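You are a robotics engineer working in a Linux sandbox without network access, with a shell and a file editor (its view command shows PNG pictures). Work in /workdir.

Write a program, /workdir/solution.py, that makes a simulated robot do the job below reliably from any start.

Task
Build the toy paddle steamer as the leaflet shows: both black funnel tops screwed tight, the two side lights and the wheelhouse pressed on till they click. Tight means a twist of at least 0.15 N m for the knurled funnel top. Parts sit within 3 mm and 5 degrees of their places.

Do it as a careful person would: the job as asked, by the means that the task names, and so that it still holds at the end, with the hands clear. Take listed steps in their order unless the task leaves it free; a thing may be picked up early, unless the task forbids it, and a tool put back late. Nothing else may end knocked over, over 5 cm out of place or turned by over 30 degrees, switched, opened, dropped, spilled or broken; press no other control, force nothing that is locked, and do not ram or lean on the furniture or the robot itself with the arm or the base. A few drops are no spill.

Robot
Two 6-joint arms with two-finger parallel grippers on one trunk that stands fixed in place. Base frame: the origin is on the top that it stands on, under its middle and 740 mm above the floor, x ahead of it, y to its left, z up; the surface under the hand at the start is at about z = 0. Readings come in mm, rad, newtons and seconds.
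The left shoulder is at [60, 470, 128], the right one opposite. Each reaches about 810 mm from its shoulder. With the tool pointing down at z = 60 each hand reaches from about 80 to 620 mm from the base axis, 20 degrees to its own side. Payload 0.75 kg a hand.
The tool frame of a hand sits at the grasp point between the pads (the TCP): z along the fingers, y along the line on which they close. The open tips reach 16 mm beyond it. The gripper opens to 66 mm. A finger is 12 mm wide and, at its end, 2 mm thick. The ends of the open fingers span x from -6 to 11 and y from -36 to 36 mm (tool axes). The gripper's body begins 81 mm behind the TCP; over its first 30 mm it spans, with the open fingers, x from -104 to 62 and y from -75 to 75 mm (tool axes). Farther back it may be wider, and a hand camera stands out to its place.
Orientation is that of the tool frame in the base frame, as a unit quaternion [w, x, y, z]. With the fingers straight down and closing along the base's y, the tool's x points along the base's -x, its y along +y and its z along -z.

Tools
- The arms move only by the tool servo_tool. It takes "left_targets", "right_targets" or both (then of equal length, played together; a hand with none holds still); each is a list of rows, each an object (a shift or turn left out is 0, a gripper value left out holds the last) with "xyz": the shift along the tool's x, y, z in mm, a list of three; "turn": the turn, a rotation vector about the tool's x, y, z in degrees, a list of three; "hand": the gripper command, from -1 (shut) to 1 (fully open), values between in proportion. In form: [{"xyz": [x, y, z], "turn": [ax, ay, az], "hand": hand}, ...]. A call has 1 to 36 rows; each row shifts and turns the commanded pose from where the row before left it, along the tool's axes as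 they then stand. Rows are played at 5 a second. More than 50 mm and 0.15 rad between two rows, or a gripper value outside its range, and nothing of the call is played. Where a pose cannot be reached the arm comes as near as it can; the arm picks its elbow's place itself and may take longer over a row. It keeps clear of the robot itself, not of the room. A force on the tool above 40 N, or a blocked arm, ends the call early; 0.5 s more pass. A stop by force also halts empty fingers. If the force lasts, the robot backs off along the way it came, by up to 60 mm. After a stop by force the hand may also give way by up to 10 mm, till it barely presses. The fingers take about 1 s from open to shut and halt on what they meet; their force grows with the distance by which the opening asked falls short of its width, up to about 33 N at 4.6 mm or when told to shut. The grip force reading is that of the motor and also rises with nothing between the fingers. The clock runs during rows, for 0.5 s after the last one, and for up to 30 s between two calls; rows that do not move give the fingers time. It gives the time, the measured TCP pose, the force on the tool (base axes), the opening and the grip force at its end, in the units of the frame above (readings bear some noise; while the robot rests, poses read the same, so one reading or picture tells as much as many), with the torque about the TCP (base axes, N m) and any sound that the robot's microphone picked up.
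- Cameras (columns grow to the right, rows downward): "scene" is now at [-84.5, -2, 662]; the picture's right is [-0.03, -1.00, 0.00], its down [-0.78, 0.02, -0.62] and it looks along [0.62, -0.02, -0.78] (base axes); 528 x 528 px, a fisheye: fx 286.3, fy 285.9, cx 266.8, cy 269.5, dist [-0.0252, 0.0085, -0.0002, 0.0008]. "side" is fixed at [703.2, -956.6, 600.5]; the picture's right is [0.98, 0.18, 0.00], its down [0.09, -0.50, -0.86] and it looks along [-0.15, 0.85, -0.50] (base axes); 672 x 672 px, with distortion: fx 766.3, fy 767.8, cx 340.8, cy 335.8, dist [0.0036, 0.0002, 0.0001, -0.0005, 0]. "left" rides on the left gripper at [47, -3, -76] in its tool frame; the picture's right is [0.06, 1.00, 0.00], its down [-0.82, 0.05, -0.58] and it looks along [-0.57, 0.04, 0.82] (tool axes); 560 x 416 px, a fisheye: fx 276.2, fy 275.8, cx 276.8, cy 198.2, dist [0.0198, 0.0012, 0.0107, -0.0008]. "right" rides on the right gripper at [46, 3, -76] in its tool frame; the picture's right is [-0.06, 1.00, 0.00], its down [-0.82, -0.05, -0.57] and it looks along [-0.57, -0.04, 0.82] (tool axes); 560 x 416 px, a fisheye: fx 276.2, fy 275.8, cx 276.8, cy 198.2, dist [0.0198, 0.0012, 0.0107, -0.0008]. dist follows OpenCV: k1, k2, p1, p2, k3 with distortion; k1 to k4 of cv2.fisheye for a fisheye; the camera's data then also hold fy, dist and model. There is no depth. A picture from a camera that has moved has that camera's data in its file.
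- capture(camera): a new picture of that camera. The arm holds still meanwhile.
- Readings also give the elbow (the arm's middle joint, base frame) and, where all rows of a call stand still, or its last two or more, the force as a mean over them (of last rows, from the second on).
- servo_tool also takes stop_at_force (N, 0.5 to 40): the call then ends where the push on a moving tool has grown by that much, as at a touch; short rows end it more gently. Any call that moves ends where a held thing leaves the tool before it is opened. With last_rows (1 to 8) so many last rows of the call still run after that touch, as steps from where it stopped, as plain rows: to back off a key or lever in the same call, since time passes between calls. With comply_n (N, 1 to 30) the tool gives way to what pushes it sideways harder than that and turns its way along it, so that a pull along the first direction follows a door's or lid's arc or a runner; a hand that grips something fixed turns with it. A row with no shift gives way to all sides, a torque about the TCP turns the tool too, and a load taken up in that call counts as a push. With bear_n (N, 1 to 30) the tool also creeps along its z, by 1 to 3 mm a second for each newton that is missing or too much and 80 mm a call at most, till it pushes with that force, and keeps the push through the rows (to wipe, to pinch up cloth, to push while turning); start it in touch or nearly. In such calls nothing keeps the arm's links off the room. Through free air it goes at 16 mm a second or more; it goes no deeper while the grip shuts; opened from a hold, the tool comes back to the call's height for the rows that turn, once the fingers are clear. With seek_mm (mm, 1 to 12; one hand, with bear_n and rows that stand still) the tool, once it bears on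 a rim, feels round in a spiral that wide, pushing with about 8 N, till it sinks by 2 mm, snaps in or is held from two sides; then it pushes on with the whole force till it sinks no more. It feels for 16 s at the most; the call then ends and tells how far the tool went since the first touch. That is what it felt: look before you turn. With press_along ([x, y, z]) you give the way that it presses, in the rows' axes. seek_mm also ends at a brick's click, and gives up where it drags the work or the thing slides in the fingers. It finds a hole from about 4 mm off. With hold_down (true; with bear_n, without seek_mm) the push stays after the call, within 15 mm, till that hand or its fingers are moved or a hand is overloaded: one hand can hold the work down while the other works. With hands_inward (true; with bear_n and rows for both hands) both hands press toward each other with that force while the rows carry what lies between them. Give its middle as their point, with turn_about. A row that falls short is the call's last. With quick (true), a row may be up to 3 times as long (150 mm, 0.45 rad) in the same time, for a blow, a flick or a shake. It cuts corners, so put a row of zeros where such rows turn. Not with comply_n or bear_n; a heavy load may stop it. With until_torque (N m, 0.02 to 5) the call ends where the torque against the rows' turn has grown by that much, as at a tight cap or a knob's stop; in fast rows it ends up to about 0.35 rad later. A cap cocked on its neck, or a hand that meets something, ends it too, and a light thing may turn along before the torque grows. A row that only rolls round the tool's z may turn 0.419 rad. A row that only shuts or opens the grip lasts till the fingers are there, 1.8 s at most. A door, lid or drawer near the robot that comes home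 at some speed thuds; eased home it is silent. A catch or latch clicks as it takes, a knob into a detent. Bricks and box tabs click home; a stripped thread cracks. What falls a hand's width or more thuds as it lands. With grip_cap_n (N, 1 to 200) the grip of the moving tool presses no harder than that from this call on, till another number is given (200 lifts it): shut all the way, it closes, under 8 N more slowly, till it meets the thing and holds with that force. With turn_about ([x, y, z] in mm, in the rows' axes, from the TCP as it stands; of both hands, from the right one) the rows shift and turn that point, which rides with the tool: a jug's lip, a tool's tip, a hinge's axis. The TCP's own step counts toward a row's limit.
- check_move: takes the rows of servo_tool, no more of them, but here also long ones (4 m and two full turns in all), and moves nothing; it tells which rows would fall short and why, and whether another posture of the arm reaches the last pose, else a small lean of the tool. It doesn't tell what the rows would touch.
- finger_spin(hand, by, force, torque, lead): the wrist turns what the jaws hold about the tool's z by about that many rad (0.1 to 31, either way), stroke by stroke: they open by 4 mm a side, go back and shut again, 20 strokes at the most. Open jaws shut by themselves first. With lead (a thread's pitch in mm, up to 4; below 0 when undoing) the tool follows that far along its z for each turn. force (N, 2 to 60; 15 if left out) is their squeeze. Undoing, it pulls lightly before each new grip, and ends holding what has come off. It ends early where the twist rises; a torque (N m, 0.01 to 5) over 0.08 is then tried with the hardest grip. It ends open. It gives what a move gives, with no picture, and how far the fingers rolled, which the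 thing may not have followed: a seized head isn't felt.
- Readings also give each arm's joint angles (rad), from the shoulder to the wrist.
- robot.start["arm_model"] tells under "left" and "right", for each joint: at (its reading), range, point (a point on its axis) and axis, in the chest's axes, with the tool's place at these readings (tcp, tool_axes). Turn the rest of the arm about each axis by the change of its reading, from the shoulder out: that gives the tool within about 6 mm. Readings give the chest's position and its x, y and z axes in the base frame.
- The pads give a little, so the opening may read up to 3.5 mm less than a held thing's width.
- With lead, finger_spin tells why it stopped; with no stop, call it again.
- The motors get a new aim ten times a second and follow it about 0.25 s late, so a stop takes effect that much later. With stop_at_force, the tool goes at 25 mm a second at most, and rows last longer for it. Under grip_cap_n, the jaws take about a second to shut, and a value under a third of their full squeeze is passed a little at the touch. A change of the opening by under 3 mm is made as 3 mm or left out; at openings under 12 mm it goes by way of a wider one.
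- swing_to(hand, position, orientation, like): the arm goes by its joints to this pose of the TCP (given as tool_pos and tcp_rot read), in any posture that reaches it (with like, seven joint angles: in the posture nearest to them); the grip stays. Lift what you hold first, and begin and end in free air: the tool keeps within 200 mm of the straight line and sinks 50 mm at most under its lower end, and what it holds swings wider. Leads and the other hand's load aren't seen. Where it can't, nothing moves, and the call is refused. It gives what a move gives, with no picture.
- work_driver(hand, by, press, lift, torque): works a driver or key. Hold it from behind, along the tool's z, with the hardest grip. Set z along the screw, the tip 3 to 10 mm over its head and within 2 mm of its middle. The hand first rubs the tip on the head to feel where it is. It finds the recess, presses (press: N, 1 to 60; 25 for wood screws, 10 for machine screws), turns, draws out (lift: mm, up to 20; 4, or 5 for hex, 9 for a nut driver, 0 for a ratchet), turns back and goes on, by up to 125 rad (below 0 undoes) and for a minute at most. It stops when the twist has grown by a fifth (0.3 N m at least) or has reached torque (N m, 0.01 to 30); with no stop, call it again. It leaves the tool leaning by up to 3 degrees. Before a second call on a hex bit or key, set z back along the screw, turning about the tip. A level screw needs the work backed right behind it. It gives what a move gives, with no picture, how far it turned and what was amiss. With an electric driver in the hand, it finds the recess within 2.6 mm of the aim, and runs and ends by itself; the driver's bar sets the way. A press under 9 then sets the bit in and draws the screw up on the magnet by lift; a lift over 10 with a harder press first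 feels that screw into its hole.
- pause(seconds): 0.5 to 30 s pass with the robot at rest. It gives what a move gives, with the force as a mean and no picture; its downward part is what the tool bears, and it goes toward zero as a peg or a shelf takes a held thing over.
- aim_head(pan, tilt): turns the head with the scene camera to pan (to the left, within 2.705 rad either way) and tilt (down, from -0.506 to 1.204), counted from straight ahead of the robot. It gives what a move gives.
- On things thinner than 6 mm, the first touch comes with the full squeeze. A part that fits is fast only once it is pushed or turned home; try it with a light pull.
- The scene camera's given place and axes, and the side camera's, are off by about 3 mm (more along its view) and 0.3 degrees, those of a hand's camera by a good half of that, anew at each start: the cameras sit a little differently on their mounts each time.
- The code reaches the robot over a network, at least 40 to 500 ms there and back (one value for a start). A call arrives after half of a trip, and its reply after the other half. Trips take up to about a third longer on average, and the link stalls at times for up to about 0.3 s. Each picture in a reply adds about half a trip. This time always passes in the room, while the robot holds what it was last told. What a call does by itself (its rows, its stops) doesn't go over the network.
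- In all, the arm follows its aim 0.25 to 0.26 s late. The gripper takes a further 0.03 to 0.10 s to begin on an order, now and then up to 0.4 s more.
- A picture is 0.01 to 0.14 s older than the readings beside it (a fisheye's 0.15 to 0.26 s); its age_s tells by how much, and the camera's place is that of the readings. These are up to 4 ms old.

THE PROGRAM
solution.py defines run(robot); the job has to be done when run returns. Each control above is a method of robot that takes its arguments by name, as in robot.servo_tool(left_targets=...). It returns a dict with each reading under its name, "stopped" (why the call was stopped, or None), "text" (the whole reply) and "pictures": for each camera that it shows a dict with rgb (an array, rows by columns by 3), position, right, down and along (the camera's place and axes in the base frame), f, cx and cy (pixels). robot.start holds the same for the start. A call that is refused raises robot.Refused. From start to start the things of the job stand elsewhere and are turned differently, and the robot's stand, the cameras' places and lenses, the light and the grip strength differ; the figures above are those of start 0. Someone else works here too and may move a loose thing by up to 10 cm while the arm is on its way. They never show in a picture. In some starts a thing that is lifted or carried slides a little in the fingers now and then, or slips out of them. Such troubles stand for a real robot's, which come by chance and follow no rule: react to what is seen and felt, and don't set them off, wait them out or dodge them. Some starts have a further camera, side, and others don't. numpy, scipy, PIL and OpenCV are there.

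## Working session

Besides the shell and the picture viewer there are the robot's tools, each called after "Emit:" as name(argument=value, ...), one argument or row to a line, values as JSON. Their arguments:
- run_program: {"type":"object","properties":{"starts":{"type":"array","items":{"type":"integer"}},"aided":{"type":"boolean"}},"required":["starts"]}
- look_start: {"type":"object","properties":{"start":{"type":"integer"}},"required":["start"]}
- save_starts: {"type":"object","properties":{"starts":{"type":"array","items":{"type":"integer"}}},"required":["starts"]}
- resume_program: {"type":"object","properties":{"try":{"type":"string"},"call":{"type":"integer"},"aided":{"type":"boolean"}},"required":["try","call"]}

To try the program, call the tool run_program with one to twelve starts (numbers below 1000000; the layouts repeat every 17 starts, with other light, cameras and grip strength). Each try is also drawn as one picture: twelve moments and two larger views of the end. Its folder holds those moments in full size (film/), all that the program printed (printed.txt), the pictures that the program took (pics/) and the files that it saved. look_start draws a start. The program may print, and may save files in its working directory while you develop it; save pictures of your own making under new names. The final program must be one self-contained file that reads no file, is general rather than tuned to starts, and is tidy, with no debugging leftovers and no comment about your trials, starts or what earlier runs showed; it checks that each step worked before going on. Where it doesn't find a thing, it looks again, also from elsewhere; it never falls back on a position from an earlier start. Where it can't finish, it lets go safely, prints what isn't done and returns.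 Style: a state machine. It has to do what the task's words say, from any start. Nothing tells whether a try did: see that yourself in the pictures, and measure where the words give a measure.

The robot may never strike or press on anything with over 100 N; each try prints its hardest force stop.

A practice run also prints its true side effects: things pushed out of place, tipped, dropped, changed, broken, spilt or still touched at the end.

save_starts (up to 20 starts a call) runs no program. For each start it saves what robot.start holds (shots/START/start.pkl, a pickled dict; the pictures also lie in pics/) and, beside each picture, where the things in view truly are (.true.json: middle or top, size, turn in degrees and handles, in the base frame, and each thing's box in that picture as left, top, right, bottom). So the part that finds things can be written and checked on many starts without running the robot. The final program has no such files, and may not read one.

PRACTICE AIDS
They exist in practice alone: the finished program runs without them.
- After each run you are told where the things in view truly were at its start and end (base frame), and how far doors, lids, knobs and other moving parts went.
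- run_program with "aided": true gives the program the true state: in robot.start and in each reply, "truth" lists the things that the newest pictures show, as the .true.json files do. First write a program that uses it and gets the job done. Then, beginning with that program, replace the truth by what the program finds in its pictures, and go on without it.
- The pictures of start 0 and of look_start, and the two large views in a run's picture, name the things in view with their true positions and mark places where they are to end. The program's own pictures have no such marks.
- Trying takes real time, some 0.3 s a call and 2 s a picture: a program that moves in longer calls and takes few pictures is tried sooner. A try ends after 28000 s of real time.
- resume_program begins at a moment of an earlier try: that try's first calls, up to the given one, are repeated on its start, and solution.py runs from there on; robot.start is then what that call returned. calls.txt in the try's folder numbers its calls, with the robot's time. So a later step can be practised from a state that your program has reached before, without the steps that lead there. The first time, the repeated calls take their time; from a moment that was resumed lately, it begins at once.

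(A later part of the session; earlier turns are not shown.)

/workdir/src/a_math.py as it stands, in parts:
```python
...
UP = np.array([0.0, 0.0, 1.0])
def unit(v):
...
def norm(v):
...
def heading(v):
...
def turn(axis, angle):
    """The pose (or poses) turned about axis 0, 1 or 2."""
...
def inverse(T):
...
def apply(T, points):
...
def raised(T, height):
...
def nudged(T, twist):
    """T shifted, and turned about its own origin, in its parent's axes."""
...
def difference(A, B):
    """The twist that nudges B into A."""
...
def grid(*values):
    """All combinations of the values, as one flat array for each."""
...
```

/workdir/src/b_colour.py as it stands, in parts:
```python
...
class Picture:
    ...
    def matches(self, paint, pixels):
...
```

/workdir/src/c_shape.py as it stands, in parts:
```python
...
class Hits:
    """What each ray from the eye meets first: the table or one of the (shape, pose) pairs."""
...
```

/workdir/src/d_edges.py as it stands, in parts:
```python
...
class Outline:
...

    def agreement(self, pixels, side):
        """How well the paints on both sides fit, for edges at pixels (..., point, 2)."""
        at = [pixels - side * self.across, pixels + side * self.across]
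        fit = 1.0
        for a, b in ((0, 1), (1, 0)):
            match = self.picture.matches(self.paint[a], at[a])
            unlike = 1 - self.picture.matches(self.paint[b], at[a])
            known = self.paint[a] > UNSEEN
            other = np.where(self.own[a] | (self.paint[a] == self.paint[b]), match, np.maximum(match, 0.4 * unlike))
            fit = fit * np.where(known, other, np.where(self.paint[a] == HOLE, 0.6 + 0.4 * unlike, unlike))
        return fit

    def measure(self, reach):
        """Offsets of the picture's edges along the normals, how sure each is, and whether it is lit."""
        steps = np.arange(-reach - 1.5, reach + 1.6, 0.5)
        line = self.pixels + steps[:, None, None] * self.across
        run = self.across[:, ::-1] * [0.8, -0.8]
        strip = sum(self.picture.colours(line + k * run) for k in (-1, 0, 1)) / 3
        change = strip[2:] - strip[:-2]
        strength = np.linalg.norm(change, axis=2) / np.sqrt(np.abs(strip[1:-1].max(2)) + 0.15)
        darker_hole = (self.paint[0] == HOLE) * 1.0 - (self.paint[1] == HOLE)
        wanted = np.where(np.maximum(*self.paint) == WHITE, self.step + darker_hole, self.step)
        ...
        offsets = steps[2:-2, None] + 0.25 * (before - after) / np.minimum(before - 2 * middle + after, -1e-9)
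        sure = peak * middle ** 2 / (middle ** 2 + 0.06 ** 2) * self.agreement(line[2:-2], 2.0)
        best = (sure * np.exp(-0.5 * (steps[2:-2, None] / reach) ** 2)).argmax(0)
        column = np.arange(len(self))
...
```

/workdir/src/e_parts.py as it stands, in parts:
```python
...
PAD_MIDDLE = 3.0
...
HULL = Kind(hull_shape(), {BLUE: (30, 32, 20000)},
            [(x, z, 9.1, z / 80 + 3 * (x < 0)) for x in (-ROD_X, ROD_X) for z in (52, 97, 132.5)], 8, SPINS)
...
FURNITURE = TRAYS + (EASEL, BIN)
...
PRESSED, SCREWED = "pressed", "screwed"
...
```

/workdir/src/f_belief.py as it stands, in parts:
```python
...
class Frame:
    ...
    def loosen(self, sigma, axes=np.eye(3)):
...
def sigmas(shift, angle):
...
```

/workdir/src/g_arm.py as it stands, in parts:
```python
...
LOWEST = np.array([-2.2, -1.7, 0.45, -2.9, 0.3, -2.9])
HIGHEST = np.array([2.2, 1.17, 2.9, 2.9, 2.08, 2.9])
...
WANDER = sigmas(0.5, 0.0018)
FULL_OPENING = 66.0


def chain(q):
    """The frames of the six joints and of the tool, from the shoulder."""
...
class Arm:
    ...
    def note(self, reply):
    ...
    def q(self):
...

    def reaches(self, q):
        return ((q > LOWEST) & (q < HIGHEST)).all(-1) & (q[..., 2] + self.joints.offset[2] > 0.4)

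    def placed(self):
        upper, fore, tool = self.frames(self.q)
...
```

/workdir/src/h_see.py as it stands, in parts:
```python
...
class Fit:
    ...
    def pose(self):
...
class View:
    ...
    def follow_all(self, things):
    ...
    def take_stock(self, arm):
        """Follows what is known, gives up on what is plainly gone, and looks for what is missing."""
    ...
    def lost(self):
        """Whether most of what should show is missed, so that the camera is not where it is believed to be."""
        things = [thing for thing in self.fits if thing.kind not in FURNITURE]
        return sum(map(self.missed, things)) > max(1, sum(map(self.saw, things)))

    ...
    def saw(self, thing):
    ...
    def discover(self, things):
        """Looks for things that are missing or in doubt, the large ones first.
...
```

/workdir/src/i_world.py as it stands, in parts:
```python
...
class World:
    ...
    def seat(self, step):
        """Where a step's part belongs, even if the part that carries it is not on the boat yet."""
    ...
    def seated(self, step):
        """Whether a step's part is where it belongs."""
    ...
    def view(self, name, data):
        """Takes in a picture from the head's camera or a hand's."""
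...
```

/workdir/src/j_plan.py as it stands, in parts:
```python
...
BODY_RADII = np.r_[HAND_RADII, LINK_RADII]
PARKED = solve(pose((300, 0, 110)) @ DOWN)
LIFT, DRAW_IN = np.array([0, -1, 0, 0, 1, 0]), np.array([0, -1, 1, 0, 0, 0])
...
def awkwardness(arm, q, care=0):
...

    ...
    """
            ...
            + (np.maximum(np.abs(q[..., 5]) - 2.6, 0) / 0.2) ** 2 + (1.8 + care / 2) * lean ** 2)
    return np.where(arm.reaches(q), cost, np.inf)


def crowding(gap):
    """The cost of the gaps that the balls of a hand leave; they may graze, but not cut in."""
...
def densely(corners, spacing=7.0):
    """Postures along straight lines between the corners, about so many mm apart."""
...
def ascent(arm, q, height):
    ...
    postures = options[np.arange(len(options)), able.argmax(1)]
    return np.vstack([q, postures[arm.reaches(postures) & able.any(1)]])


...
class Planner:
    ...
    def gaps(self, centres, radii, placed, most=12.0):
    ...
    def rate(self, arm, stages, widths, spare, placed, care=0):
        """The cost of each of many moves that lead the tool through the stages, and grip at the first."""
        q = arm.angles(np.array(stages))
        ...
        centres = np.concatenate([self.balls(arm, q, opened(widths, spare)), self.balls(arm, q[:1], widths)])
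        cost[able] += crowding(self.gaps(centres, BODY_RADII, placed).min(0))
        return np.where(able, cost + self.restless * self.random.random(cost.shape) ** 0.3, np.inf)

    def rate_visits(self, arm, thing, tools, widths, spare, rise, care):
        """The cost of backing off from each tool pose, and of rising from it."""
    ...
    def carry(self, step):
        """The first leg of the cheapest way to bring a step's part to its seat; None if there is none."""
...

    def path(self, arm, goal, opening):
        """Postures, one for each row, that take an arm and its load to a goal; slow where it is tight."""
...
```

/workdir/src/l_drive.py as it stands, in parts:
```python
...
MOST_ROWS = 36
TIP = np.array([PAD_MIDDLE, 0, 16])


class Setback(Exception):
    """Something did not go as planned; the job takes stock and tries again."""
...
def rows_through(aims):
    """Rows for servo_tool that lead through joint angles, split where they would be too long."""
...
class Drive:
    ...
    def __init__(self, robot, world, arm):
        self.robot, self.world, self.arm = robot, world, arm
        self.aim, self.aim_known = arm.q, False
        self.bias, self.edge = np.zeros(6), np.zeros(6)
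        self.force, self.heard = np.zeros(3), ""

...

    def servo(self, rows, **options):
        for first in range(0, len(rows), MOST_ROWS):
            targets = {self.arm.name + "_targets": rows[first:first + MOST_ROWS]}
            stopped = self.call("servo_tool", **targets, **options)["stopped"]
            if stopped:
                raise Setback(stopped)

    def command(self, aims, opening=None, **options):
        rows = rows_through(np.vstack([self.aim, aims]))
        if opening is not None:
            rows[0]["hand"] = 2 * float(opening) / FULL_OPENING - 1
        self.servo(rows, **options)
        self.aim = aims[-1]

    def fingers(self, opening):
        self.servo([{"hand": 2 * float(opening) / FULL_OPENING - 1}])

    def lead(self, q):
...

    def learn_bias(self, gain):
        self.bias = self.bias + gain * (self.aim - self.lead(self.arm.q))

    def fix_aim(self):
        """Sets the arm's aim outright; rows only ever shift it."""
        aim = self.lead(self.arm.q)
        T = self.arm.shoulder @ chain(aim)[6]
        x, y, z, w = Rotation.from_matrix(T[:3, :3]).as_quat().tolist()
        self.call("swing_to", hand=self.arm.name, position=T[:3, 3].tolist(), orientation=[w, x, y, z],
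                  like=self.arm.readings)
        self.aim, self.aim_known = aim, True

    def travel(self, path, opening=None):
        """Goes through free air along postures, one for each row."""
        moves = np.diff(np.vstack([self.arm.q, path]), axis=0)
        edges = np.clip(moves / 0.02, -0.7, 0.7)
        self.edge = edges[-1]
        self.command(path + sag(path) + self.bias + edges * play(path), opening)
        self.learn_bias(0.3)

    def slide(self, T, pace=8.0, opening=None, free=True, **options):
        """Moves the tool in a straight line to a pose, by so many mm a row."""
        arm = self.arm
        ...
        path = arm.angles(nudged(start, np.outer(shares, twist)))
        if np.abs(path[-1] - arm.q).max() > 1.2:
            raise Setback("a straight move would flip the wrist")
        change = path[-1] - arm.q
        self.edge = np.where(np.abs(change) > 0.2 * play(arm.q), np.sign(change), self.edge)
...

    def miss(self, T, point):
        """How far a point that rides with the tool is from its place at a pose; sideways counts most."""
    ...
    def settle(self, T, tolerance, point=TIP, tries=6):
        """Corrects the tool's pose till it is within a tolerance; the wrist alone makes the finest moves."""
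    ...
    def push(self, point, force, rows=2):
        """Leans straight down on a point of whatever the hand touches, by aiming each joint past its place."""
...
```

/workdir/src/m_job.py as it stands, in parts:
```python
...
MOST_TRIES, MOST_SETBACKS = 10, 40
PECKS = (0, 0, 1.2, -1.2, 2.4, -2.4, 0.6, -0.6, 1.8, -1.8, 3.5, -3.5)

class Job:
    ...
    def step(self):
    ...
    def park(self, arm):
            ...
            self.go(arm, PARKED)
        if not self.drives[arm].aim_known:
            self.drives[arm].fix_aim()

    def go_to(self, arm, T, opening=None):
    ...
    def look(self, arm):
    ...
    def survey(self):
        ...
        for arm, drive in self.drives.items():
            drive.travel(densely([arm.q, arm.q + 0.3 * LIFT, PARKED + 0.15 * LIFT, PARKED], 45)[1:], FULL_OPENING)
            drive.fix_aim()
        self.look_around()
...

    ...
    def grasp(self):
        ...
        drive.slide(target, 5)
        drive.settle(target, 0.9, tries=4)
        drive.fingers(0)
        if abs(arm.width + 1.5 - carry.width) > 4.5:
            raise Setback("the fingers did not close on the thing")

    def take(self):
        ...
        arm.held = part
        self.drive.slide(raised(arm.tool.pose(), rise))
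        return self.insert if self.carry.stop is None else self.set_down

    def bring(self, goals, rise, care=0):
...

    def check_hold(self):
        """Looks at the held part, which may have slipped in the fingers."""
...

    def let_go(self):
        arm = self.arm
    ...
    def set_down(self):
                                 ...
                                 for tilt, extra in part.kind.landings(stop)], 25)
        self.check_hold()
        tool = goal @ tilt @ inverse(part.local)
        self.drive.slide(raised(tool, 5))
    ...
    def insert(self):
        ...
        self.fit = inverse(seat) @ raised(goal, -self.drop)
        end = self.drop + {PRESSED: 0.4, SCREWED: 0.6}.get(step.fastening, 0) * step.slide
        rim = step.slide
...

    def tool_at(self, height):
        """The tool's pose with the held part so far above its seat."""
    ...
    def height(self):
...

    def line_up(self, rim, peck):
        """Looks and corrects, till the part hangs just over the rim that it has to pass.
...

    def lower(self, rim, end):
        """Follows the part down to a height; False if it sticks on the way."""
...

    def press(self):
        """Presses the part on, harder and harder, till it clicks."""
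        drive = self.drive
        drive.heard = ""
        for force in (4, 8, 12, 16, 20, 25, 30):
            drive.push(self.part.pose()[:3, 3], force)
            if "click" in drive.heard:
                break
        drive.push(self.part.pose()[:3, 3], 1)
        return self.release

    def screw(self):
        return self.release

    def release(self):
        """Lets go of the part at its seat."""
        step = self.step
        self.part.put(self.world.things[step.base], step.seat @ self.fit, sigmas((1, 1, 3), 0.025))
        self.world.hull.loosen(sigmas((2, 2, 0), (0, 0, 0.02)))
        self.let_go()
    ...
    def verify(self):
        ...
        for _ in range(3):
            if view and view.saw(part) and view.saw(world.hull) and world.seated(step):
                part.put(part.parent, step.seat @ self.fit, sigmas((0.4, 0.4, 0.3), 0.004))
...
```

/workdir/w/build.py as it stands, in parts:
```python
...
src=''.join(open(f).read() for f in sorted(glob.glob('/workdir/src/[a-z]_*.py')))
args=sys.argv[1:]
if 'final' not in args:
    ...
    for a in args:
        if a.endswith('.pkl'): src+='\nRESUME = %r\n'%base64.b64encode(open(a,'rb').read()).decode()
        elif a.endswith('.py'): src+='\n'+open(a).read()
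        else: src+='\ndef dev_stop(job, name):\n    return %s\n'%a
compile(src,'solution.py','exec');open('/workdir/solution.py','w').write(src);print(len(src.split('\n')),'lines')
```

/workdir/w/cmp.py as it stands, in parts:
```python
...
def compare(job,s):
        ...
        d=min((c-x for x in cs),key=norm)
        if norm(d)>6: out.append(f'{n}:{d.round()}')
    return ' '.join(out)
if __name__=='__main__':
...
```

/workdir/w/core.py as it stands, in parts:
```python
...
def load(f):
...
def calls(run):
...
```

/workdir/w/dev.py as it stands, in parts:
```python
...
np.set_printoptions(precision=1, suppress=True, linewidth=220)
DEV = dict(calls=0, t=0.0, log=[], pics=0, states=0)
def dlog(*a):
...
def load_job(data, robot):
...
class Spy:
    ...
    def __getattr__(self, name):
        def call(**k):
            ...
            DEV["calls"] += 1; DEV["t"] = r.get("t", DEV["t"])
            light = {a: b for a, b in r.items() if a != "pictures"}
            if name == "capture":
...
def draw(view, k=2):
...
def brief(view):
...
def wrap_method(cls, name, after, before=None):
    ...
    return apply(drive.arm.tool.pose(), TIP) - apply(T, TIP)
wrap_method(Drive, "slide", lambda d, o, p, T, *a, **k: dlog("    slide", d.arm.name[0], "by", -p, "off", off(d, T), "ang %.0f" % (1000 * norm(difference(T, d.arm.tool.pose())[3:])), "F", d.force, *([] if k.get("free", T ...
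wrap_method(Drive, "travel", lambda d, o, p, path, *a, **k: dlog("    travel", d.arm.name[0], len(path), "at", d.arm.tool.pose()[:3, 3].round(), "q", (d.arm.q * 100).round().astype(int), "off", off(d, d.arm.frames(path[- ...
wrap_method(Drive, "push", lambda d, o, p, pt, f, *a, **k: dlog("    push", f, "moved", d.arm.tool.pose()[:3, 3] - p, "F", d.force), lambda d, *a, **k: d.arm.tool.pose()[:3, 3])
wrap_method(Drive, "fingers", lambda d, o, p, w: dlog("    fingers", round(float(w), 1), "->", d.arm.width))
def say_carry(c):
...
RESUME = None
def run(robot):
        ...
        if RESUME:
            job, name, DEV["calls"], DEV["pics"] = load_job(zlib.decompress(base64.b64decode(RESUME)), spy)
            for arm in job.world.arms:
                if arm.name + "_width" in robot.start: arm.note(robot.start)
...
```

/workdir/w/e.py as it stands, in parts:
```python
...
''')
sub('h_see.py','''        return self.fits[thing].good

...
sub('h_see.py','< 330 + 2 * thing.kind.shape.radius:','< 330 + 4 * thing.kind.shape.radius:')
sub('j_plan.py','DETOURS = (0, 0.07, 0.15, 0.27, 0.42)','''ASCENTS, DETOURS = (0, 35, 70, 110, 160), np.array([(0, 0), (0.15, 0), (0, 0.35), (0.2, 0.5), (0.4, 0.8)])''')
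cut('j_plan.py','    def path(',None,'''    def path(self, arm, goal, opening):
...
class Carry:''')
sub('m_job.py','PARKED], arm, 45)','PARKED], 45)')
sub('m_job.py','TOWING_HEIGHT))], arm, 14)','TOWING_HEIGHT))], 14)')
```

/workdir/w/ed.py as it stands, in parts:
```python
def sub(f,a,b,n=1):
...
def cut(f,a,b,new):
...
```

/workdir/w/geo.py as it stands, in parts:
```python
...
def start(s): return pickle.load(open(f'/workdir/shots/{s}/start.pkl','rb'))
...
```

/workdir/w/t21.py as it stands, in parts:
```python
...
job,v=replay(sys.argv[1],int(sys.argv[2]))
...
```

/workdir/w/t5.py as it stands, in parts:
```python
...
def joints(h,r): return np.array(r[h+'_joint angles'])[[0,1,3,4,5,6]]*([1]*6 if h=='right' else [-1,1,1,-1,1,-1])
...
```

View /workdir/w/t.png

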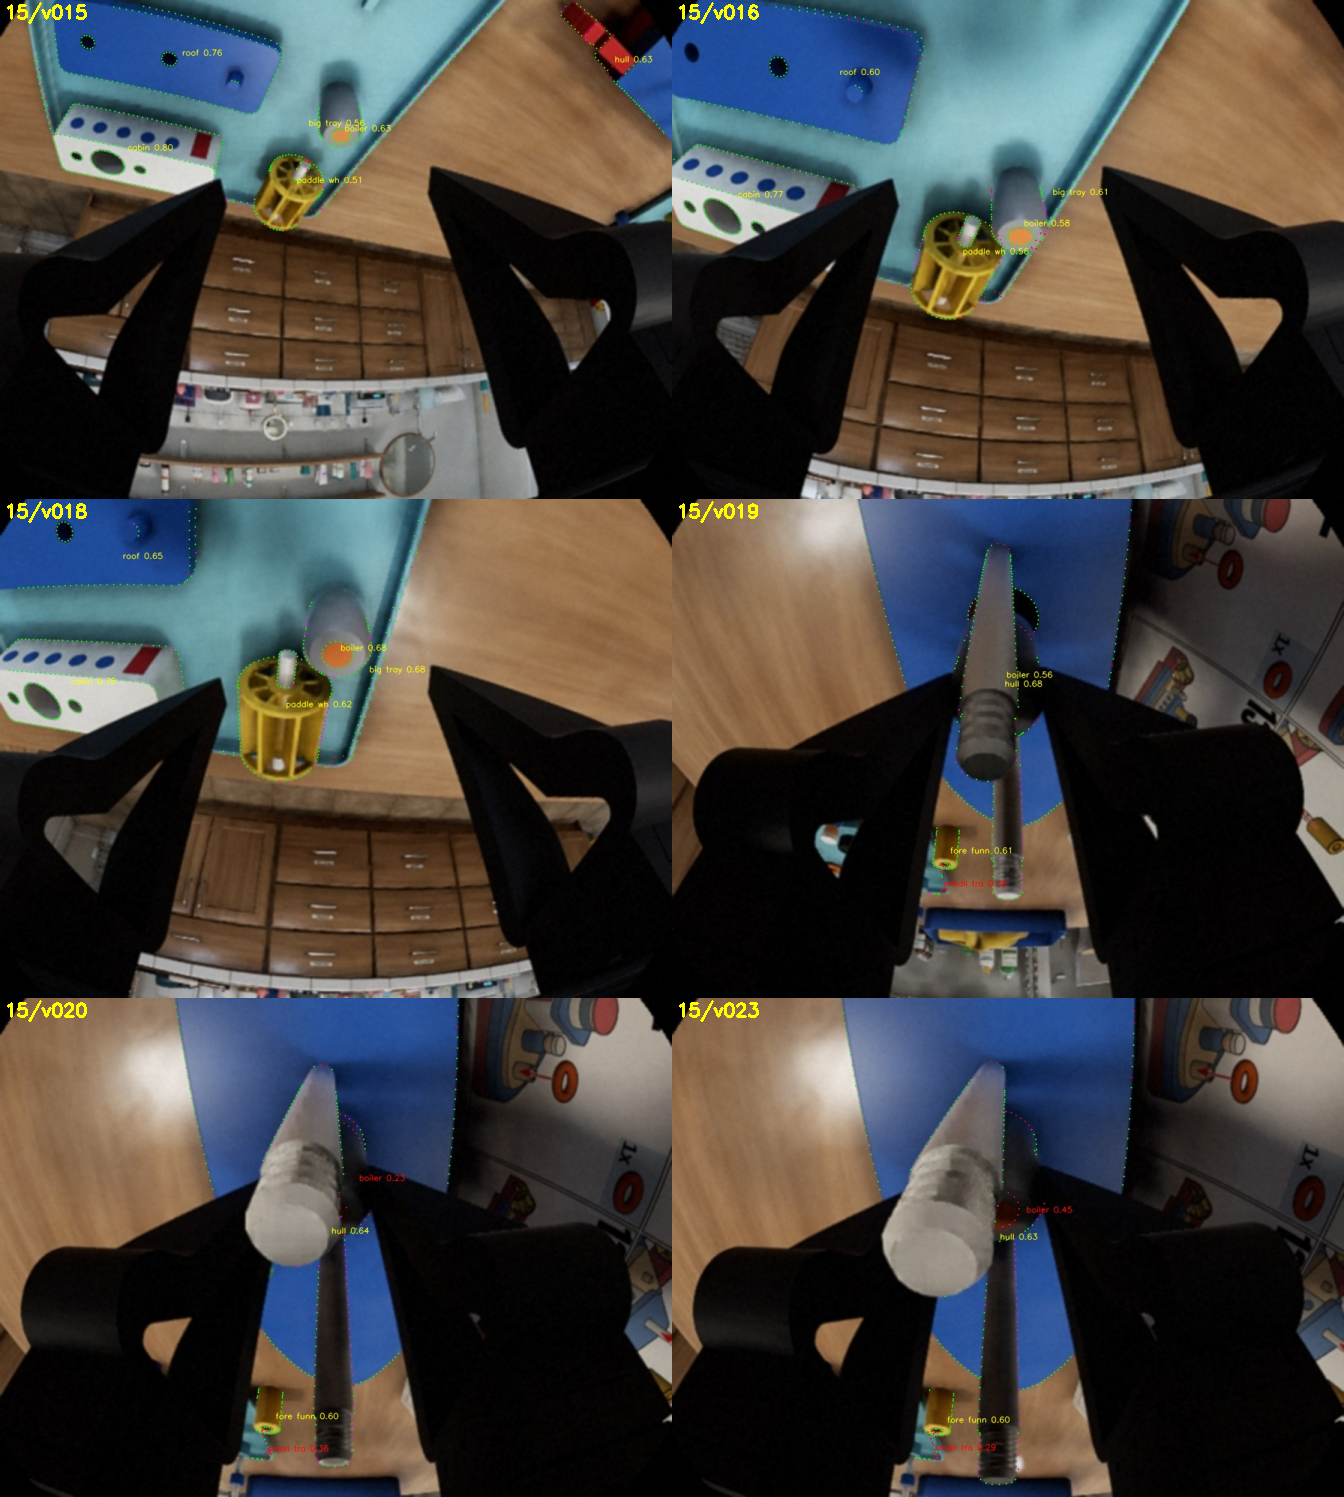

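```bash
cd /workdir/w; export OPENBLAS_NUM_THREADS=1; python - <<'E'
from ed import *
# 1 colour bleeding
cut('d_edges.py','    def agreement','    def measure','''    def agreement(self, pixels, *sides):
        """How well the paints on both sides fit, for edges at pixels (..., point, 2), at the best of some distances."""
        fit = 1.0
        for a, b in ((0, 1), (1, 0)):
            at = pixels + (a - b) * np.reshape(sides, (-1,) + (1,) * pixels.ndim) * self.across
            match = self.picture.matches(self.paint[a], at)
            unlike = 1 - self.picture.matches(self.paint[b], at)
            known = self.paint[a] > UNSEEN
            other = np.where(self.own[a] | (self.paint[a] == self.paint[b]), match, np.maximum(match, 0.4 * unlike))
            fit = fit * np.where(known, other, np.where(self.paint[a] == HOLE, 0.6 + 0.4 * unlike, unlike)).max(0)
        return fit

''')
sub('d_edges.py','self.agreement(line[2:-2], 2.0)','self.agreement(line[2:-2], 2.0, 3.5)')
# 2,3,4 drive
cut('l_drive.py','        self.aim, self.aim_known = arm.q, False\n        self.bias','    def servo','''        self.aim, self.bias, self.edge = arm.q, np.zeros(6), np.zeros(6)
        self.heard = ""

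    def call(self, control, **arguments):
        try:
            reply = getattr(self.robot, control)(**arguments)
        except self.robot.Refused as refusal:
            raise Setback(str(refusal))
        for arm in self.world.arms:
            arm.note(reply)
        self.heard += str(reply.get("heard", ""))
        return reply

''')
cut('l_drive.py','    def servo','    def fingers','''    def servo(self, rows, **options):
        """Plays rows; the aim is lost where they are stopped or fall short."""
        for first in range(0, len(rows), MOST_ROWS):
            reply = self.call("servo_tool", **{self.arm.name + "_targets": rows[first:first + MOST_ROWS]}, **options)
            if reply["stopped"] or "out of reach" in reply["text"]:
                self.fix_aim()
                if reply["stopped"] or len(rows) > 4:
                    raise Setback(reply["stopped"] or "out of reach")

    def command(self, aims, opening=None, **options):
        rows = rows_through(np.vstack([self.aim, aims]))
        if opening is not None:
            rows[0]["hand"] = 2 * float(opening) / FULL_OPENING - 1
        self.aim = aims[-1]
        self.servo(rows, **options)

''')
cut('l_drive.py','    def learn_bias','    def travel','''    def learn_bias(self, gain):
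        error = self.aim - self.lead(self.arm.q)
        if np.abs(error).max() > 0.07:
            self.fix_aim()
        else:
            self.bias = np.clip(self.bias + gain * error, -0.02, 0.02)

    def fix_aim(self):
        """Sets the arm's aim outright, to stay where it is; rows only ever shift the aim."""
        self.aim, self.edge = self.arm.q, np.zeros(6)
        aim = self.lead(self.arm.q)
        T = self.arm.shoulder @ chain(aim)[6]
        x, y, z, w = Rotation.from_matrix(T[:3, :3]).as_quat().tolist()
        with suppress(Setback):
            self.call("swing_to", hand=self.arm.name, position=T[:3, 3].tolist(), orientation=[w, x, y, z],
                      like=self.arm.readings)
            self.aim = aim

''')
sub('l_drive.py','''        """Moves the tool in a straight line to a pose, by so many mm a row."""''','''        """Moves the tool in a straight line to a pose, by so many mm a row, as far as the arm reaches."""''')
sub('l_drive.py','''        if np.abs(path[-1] - arm.q).max() > 1.2:
            raise Setback("a straight move would flip the wrist")
''','''        able = (arm.leeway(path) > min(arm.leeway(arm.q), 0) - 0.05) & (np.abs(path - arm.q).max(1) < 1.5)
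        path = path[np.logical_and.accumulate(able)] if able[0] else arm.q[None]
''')
cut('g_arm.py','    def reaches','    def placed','''    def leeway(self, q):
        """How far these postures are from the nearest end of a joint, or from a straight elbow."""
        return np.minimum(np.minimum(q - LOWEST, HIGHEST - q).min(-1), q[..., 2] + self.joints.offset[2] - 0.4)

''')
sub('j_plan.py','arm.reaches(q)','arm.leeway(q) > 0')
sub('j_plan.py','postures[arm.reaches(postures) & able.any(1)]','postures[(arm.leeway(postures) > 0) & able.any(1)]')
sub('m_job.py','''        if not self.drives[arm].aim_known:
            self.drives[arm].fix_aim()
''','')
sub('m_job.py','''            drive.travel(densely([arm.q, arm.q + 0.3 * LIFT, PARKED + 0.15 * LIFT, PARKED], 45)[1:], FULL_OPENING)
''','''            path = densely([arm.q, arm.q + 0.3 * LIFT, PARKED + 0.15 * LIFT, PARKED], 45)[1:]
            drive.travel(np.minimum(path, HIGHEST), FULL_OPENING)
''')
# 5 sight line
sub('j_plan.py','''        cost[able] += crowding(self.gaps(centres, BODY_RADII, placed).min(0))
''','''        cost[able] += crowding(self.gaps(centres, BODY_RADII, placed).min(0))
        sight = apply(stages[-1][able], np.linspace(arm.mount[:3, 3], TIP, 10)[:-1])
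        cost[able] += 0.2 * (12 - np.maximum(gaps(placed, sight, 0, 12.0).min(-1), 0))
''')
sub('j_plan.py','''"""The cost of each of many moves that lead the tool through the stages, and grip at the first."""''','''"""The cost of each of many moves through the stages; they grip at the first, and look from the last."""''')
sub('l_drive.py','TIP = np.array([PAD_MIDDLE, 0, 16])\n','')
sub('g_arm.py','FULL_OPENING = 66.0\n','FULL_OPENING = 66.0\nTIP = np.array([PAD_MIDDLE, 0, 16])\n')
# 7 peek
sub('j_plan.py','    def path(self','''    def peek(self, arm, over):
        """A tool pose near one over the boat, from which the held part hides less of the boat."""
        world, thing = self.world, arm.held
        shift, spin = grid(np.arange(-80, 81, 20.0), np.arange(-0.9, 1, 0.3))
        twists = np.c_[np.outer(shift, world.hull.pose()[:3, 1]), np.outer(spin, UP)]
        stages = [nudged(over, share * twists) for share in (0.5, 1)]
        placed = world.placed(thing)
        cost = 0.3 * self.rate(arm, stages, arm.width, 0, placed) + np.abs(shift) / 150 + np.abs(spin) / 3
        room = gaps(placed, apply(np.array(stages) @ thing.local, thing.kind.probes), 0).min((0, 2))
        points = apply(inverse(stages[-1] @ arm.mount) @ world.hull.pose(), HULL.probes)
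        rays = unit(points).reshape(-1, 3)
        near = [(shape, inverse(arm.camera.pose()) @ T) for shape, T in [thing.placed()] + arm.placed()[3:]]
        shown = (Hits(near, np.zeros(3), rays).body < 0) & (rays[:, 2] > 0.7) & (np.abs(rays[:, 1]) < 0.62)
        worth = (shown.reshape(len(shift), -1) / (points ** 2).sum(2)).sum(1)
        return stages[-1][np.where(room > 6, cost - np.log(worth + 1e-6), np.inf).argmin()]

    def path(self''')
# 9
sub('h_see.py','things = [thing for thing in self.fits if thing.kind not in FURNITURE]','things = [thing for thing, fit in self.fits.items() if thing.kind not in FURNITURE and self.near(fit)]')
# job
sub('m_job.py','PECKS = (0, 0, 1.2, -1.2, 2.4, -2.4, 0.6, -0.6, 1.8, -1.8, 3.5, -3.5)','PECKS = [(0, 0), (0, 0), (1, 0), (-1, 0), (0, 0.8), (0, -0.8), (2, 0), (-2, 0), (0, 0)]')
sub('m_job.py','''        drive.settle(target, 0.9, tries=4)
''','''        drive.settle(target, 0.9, tries=4)
        if drive.miss(target, TIP) > 3.5:
            raise Setback("the hand does not get to the thing")
''')
sub('m_job.py','''        self.drive.slide(raised(arm.tool.pose(), rise))
''','''        self.drive.slide(raised(arm.tool.pose(), rise))
        self.check_hold(1)
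''')
cut('m_job.py','    def check_hold','    def let_go','''    def check_hold(self, doubt):
        """Looks at the held part, which may have slid down or swung round in the fingers."""
        arm, part = self.arm, self.arm.held
        if arm.width < self.carry.width - 6:
            raise Setback("the part has left the fingers")
        part.loosen(doubt * sigmas((0.3, 0.1, 0.3), (0.005, 0.03, 0.005)))
        part.loosen(doubt * sigmas((0, 0, 0.6), 0), arm.tool.pose()[:3, :3].T)
        return self.look(arm)

''')
sub('m_job.py','''        self.check_hold()
        tool = goal''','''        self.check_hold(1)
        tool = goal''')
cut('m_job.py','        end = self.drop + {PRESSED','    def tool_at','''        end = step.slide - 3 if step.fastening else self.drop
        rim = step.slide
        for number, peck in enumerate(PECKS):
            self.line_up(rim, peck, 0.3 if number else 1)
            if self.lower(rim, end):
                return {PRESSED: self.press, SCREWED: self.screw}.get(step.fastening, self.release)
            rim = min(self.height(), step.slide)
            drive.slide(raised(self.arm.tool.pose(), rim + 6 - self.height()), free=False)
        raise Setback("the part does not go in")

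''')
cut('m_job.py','    def line_up','    def lower','''    def find_boat(self):
        """Swings a large part aside for a look at the boat that it hides."""
        over = self.tool_at(self.step.slide + 14)
        self.drive.slide(over)
        self.drive.slide(self.planner.peek(self.arm, over), 12)
        seen = self.look(self.arm).saw(self.world.hull)
        self.drive.slide(over, 12)
        return seen

    def line_up(self, rim, peck, doubt):
        """Looks and corrects, till the part hangs just over the rim that it has to pass.

        A peck shifts it along the line of sight, where the camera tells least, and across it.
        """
        drive, hull, hidden = self.drive, self.world.hull, self.part.kind.large
        seen = hidden and (rim < self.step.slide - 6 or self.find_boat())
        for _ in range(4):
            seen = self.check_hold(doubt).saw(hull) or hidden and seen
            foot, doubt = self.part.local[:3, 3], 0.3
            if not seen or drive.miss(self.tool_at(self.height()), foot) > 25:
                raise Setback("the boat is not where it was")
            if drive.miss(self.tool_at(rim + 6), foot) < 2.5:
                break
            drive.settle(self.tool_at(max(rim + 6, self.height() - 15)), 1.5, foot, 2)
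            drive.settle(self.tool_at(rim + 6), 1.5, foot, 3)
        sight = heading((self.part.pose() - self.arm.camera.pose())[:3, 3])
        target = pose(apply(turn(2, sight), (*peck, 0))) @ self.tool_at(rim + 2.5)
        drive.slide(target)
        drive.settle(target, 0.5, foot)
        if drive.miss(target, foot) > 3:
            raise Setback("the hand does not get to the seat")

''')
cut('m_job.py','    def press','    def screw','''    def press(self):
        """Presses the part on, harder and harder, till it clicks."""
        drive = self.drive
        drive.heard = ""
        for force in (6, 11, 16, 20, 24, 28, 32, 35):
            drive.push(self.part.pose()[:3, 3], force)
            clicked = "snap" in drive.heard or "click" in drive.heard
            if clicked or norm((self.part.pose() - self.world.seat(self.step))[:2, 3]) > 5:
                break
        drive.push(self.part.pose()[:3, 3], 1)
        if not clicked:
            raise Setback("the part does not click")
        return self.release

''')
sub('m_job.py','step.seat @ self.fit, sigmas((1, 1, 3), 0.025))','step.seat @ self.fit,\n                      sigmas(0.3, 0.003) if step.fastening else sigmas((1, 1, 3), 0.025))')
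sub('m_job.py','''            if view and view.saw(part) and view.saw(world.hull) and world.seated(step):''','''            if step.fastening or view and view.saw(part) and view.saw(world.hull) and world.seated(step):''')
s=open('dev.py').read()
s=s.replace('"F", d.force,','"F", DEV["F"][d.arm.name],').replace('"F", d.force)','"F", DEV["F"][d.arm.name])')
s=s.replace('''            light = {a: b''','''            if "left_ft_force" in r: DEV["F"] = {h: np.array(r[h + "_ft_force"]) for h in ("left", "right")}
            light = {a: b''').replace('pics=0, states=0)','pics=0, states=0, F=dict(left=0, right=0))')
s=s.replace('''            job, name, DEV["calls"], DEV["pics"] = load_job(zlib.decompress(base64.b64decode(RESUME)), spy)
''','''            job, name, DEV["calls"], DEV["pics"] = load_job(zlib.decompress(base64.b64decode(RESUME[min(RESUME, key=lambda t: abs(t - robot.start["t"]))])), spy)
            job.setbacks = 0
''')
s=s.replace('''wrap_method(Drive, "fingers"''','''wrap_method(Drive, "fix_aim", lambda d, o, p: dlog("    fix_aim"))
wrap_method(Planner, "peek", lambda s, T, p, arm, over: dlog("  peek", difference(T, over) * (1, 1, 1, 57, 57, 57)))
wrap_method(Drive, "fingers"''')
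open('dev.py','w').write(s)
s=open('build.py').read()
s=s.replace("""src+='\\nRESUME = %r\\n'%base64.b64encode(open(a,'rb').read()).decode()""","""src+='\\nRESUME = {**(RESUME or {}), %r: %r}\\n'%(when(a),base64.b64encode(open(a,'rb').read()).decode())""")
s=s.replace("args=sys.argv[1:]","""import os,pickle
def when(a):
    n=int(os.path.basename(a)[1:5]);f=open(os.path.dirname(a)+'/calls.pkl','rb');t=0
    while True:
        try: c=pickle.load(f)
        except EOFError: return t
        if c[0]>n: return t
        t=float(c[3].get('t',t))
args=sys.argv[1:]""")
open('build.py','w').write(s)
E
cat > resurvey.py <<'E'
import os;os.environ['OPENBLAS_NUM_THREADS']='1'
from core import *
from cmp import compare
import sys
def pictures(run):
    seen={}
    files={nm:[(f,json.load(open(f))['position']) for f in sorted(glob.glob(f'{run}/pics/*_{nm}.json'))] for nm in('left','right','scene')}
    caps={nm:sum(1 for x in calls(run) if x[1]=='capture' and x[2]['camera']==nm) for nm in files}
    for x in calls(run):
        data=None
        if x[1]=='capture':
            nm=x[2]['camera'];data=dict(x[3]['pictures'][nm]);k=seen.get(nm,0);seen[nm]=k+1
            data['rgb']=cv2.imread(files[nm][k-caps[nm]][0][:-5]+'.png')[:,:,::-1].copy()
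        yield x,data
def resurvey(run,verbose=False):
    job=load(run+'/s0000_survey.pkl');w=job.world
    end=int(os.path.basename(sorted(glob.glob(run+'/s*_choose.pkl'))[0])[1:5]);n=0;done=None
    wanted=[t for t in w.things.values() if t.kind in FURNITURE+(HULL,)]
    for x,data in pictures(run):
        if x[0]>end: break
        if data is None:
            for a in w.arms: a.note(x[3])
            continue
        nm=x[2]['camera'];v=w.view(nm,data)
        if nm=='scene':
            v.follow_all(wanted);w.hull.found=v.saw(w.hull);v.discover(wanted)
        else:
            n+=1;pre={t.name for t in w.known()};v.take_stock(w.arms[nm=='right']);now={t.name for t in w.known()}
            if verbose: print(n,brief(v),'+',now-pre,'-',pre-now);cv2.imwrite(f'/tmp/r{n:03d}.jpg',draw(v))
            if done is None and all(t.found for t in w.things.values()): done=n
    return job,done,n
if __name__=='__main__':
    for d in sys.argv[1:]:
        if d=='-v': continue
        job,done,n=resurvey('/workdir/runs/'+d,'-v' in sys.argv)
        print(d,done,n,compare(job,int(d.split('start')[1])),flush=True)
E
python - <<'E'
s=open('/workdir/w/cmp.py').read()
s=s.replace("""        if norm(d)>6: out.append(f'{n}:{d.round()}')
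    return ' '.join(out)""","""        ds[n]=d
    m=np.median(list(ds.values()),0)
    return ' '.join(out+[f'{n}:{(d-m).round()}' for n,d in ds.items() if norm(d-m)>5])""").replace("out=[]","out=[];ds={}")
open('/workdir/w/cmp.py','w').write(s)
E
python t21.py 015_start6 31 'green light' | head -1
(timeout 560 python resurvey.py 014_start{0,6,7,8,9,10} 011_start{1,2,3} > f1.txt 2>&1 &  timeout 560 python resurvey.py 014_start{11,12,13,14,15,16} 011_start{4,5} > f2.txt 2>&1; wait); cut -c1-300 f1.txt f2.txt
```

```text
0.6771638022228434 25.0 25
014_start0 15 15 mast:[ 0. -9.  0.]
014_start6 24 24 mast:[-1. -9.  0.]
014_start7 9 9 cabin:[5. 0. 0.] mast:[ -2. -10.   0.]
014_start8 18 18 fore funnel:[-2. -9. -8.] mast:[ 0. -9.  0.]
014_start9 7 16 boiler:[ 4. -3. -1.] paddle wheel:[ 5. -2.  0.] deck:[ 5. -6.  2.] cabin:[ 6. -4. -0.] roof:[ 4. -4.  2.] mast:[ -1. -10.  -0.]
014_start10 16 16 mast:[-1. -9.  0.]
011_start1 None 12 fore top:MISSING mast:[-1. -9.  0.]
011_start2 16 16 mast:[ 1. -9.  0.]
011_start3 11 11 mast:[ 0. -9.  0.]
014_start11 10 14 mast:[-1. -9.  0.]
014_start12 33 33 mast:[9. 5. 0.]
014_start13 11 11 mast:[0. 9. 0.]
014_start14 29 29 deck:[ 3. -5. -3.] mast:[-0. -8.  0.]
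014_start15 12 12 mast:[-2. -9.  0.]
014_start16 8 8 mast:[ 0. -8.  0.]
011_start4 10 10 mast:[-1. -9.  0.]
011_start5 15 15 mast:[-1. -8.  0.]
```

```bash
cd /workdir; ls; wc -l src/*.py; ls w; ls runs
```

```text
old
pics
runs
shots
solution.py
src
start0
w
   117 src/a_math.py
   122 src/b_colour.py
   208 src/c_shape.py
    86 src/d_edges.py
   188 src/e_parts.py
   102 src/f_belief.py
   165 src/g_arm.py
   331 src/h_see.py
    82 src/i_world.py
   231 src/j_plan.py
   127 src/k_harbour.py
   161 src/l_drive.py
   412 src/m_job.py
  2332 total
ba.py
ba1.pkl
build.py
cmp.py
core.py
dev.py
dry.py
e.py
e2.py
e3.py
e4.py
e5.py
ed.py
exlib.py
f1.txt
f2.txt
fake.py
geo.py
jd.py
kin0.py
m.py
maps.py
mast.py
mock.py
mont.py
par.json
plot.py
rect.py
resurvey.py
s1.py
s2.py
s3.py
s4.py
s5.py
s6.py
s7.py
s8.py
s9.py
scene_a.png
shapes.py
side_a.png
side_b.png
side_c.png
t.png
t.py
t0x.png
t1.py
t10.py
t11.py
t12.py
t13.py
t14.py
t15.py
t16.py
t17.py
t18.py
t19.py
t2.png
t2.py
t20.py
t21.py
t22.py
t3.py
t4.py
t5.py
t6.py
t6x.png
t7.py
t8.py
t9.py
tune.py
x1.py
x2.py
xskip.py
002_start0
003_start0
004_start0
004_start3
004_start6
004_start9
005_start0
005_start6
006_start0
006_start6
007_start0
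007_start1
007_start2
007_start3
008_start0
008_start3
009_start0
009_start6
010_start0
010_start3
010_start6
011_start1
011_start2
011_start3
011_start4
011_start5
012_start4
013_start4
014_start0
014_start10
014_start11
014_start12
014_start13
014_start14
014_start15
014_start16
014_start6
014_start7
014_start8
014_start9
015_start10
015_start11
015_start14
015_start15
015_start3
015_start6
```

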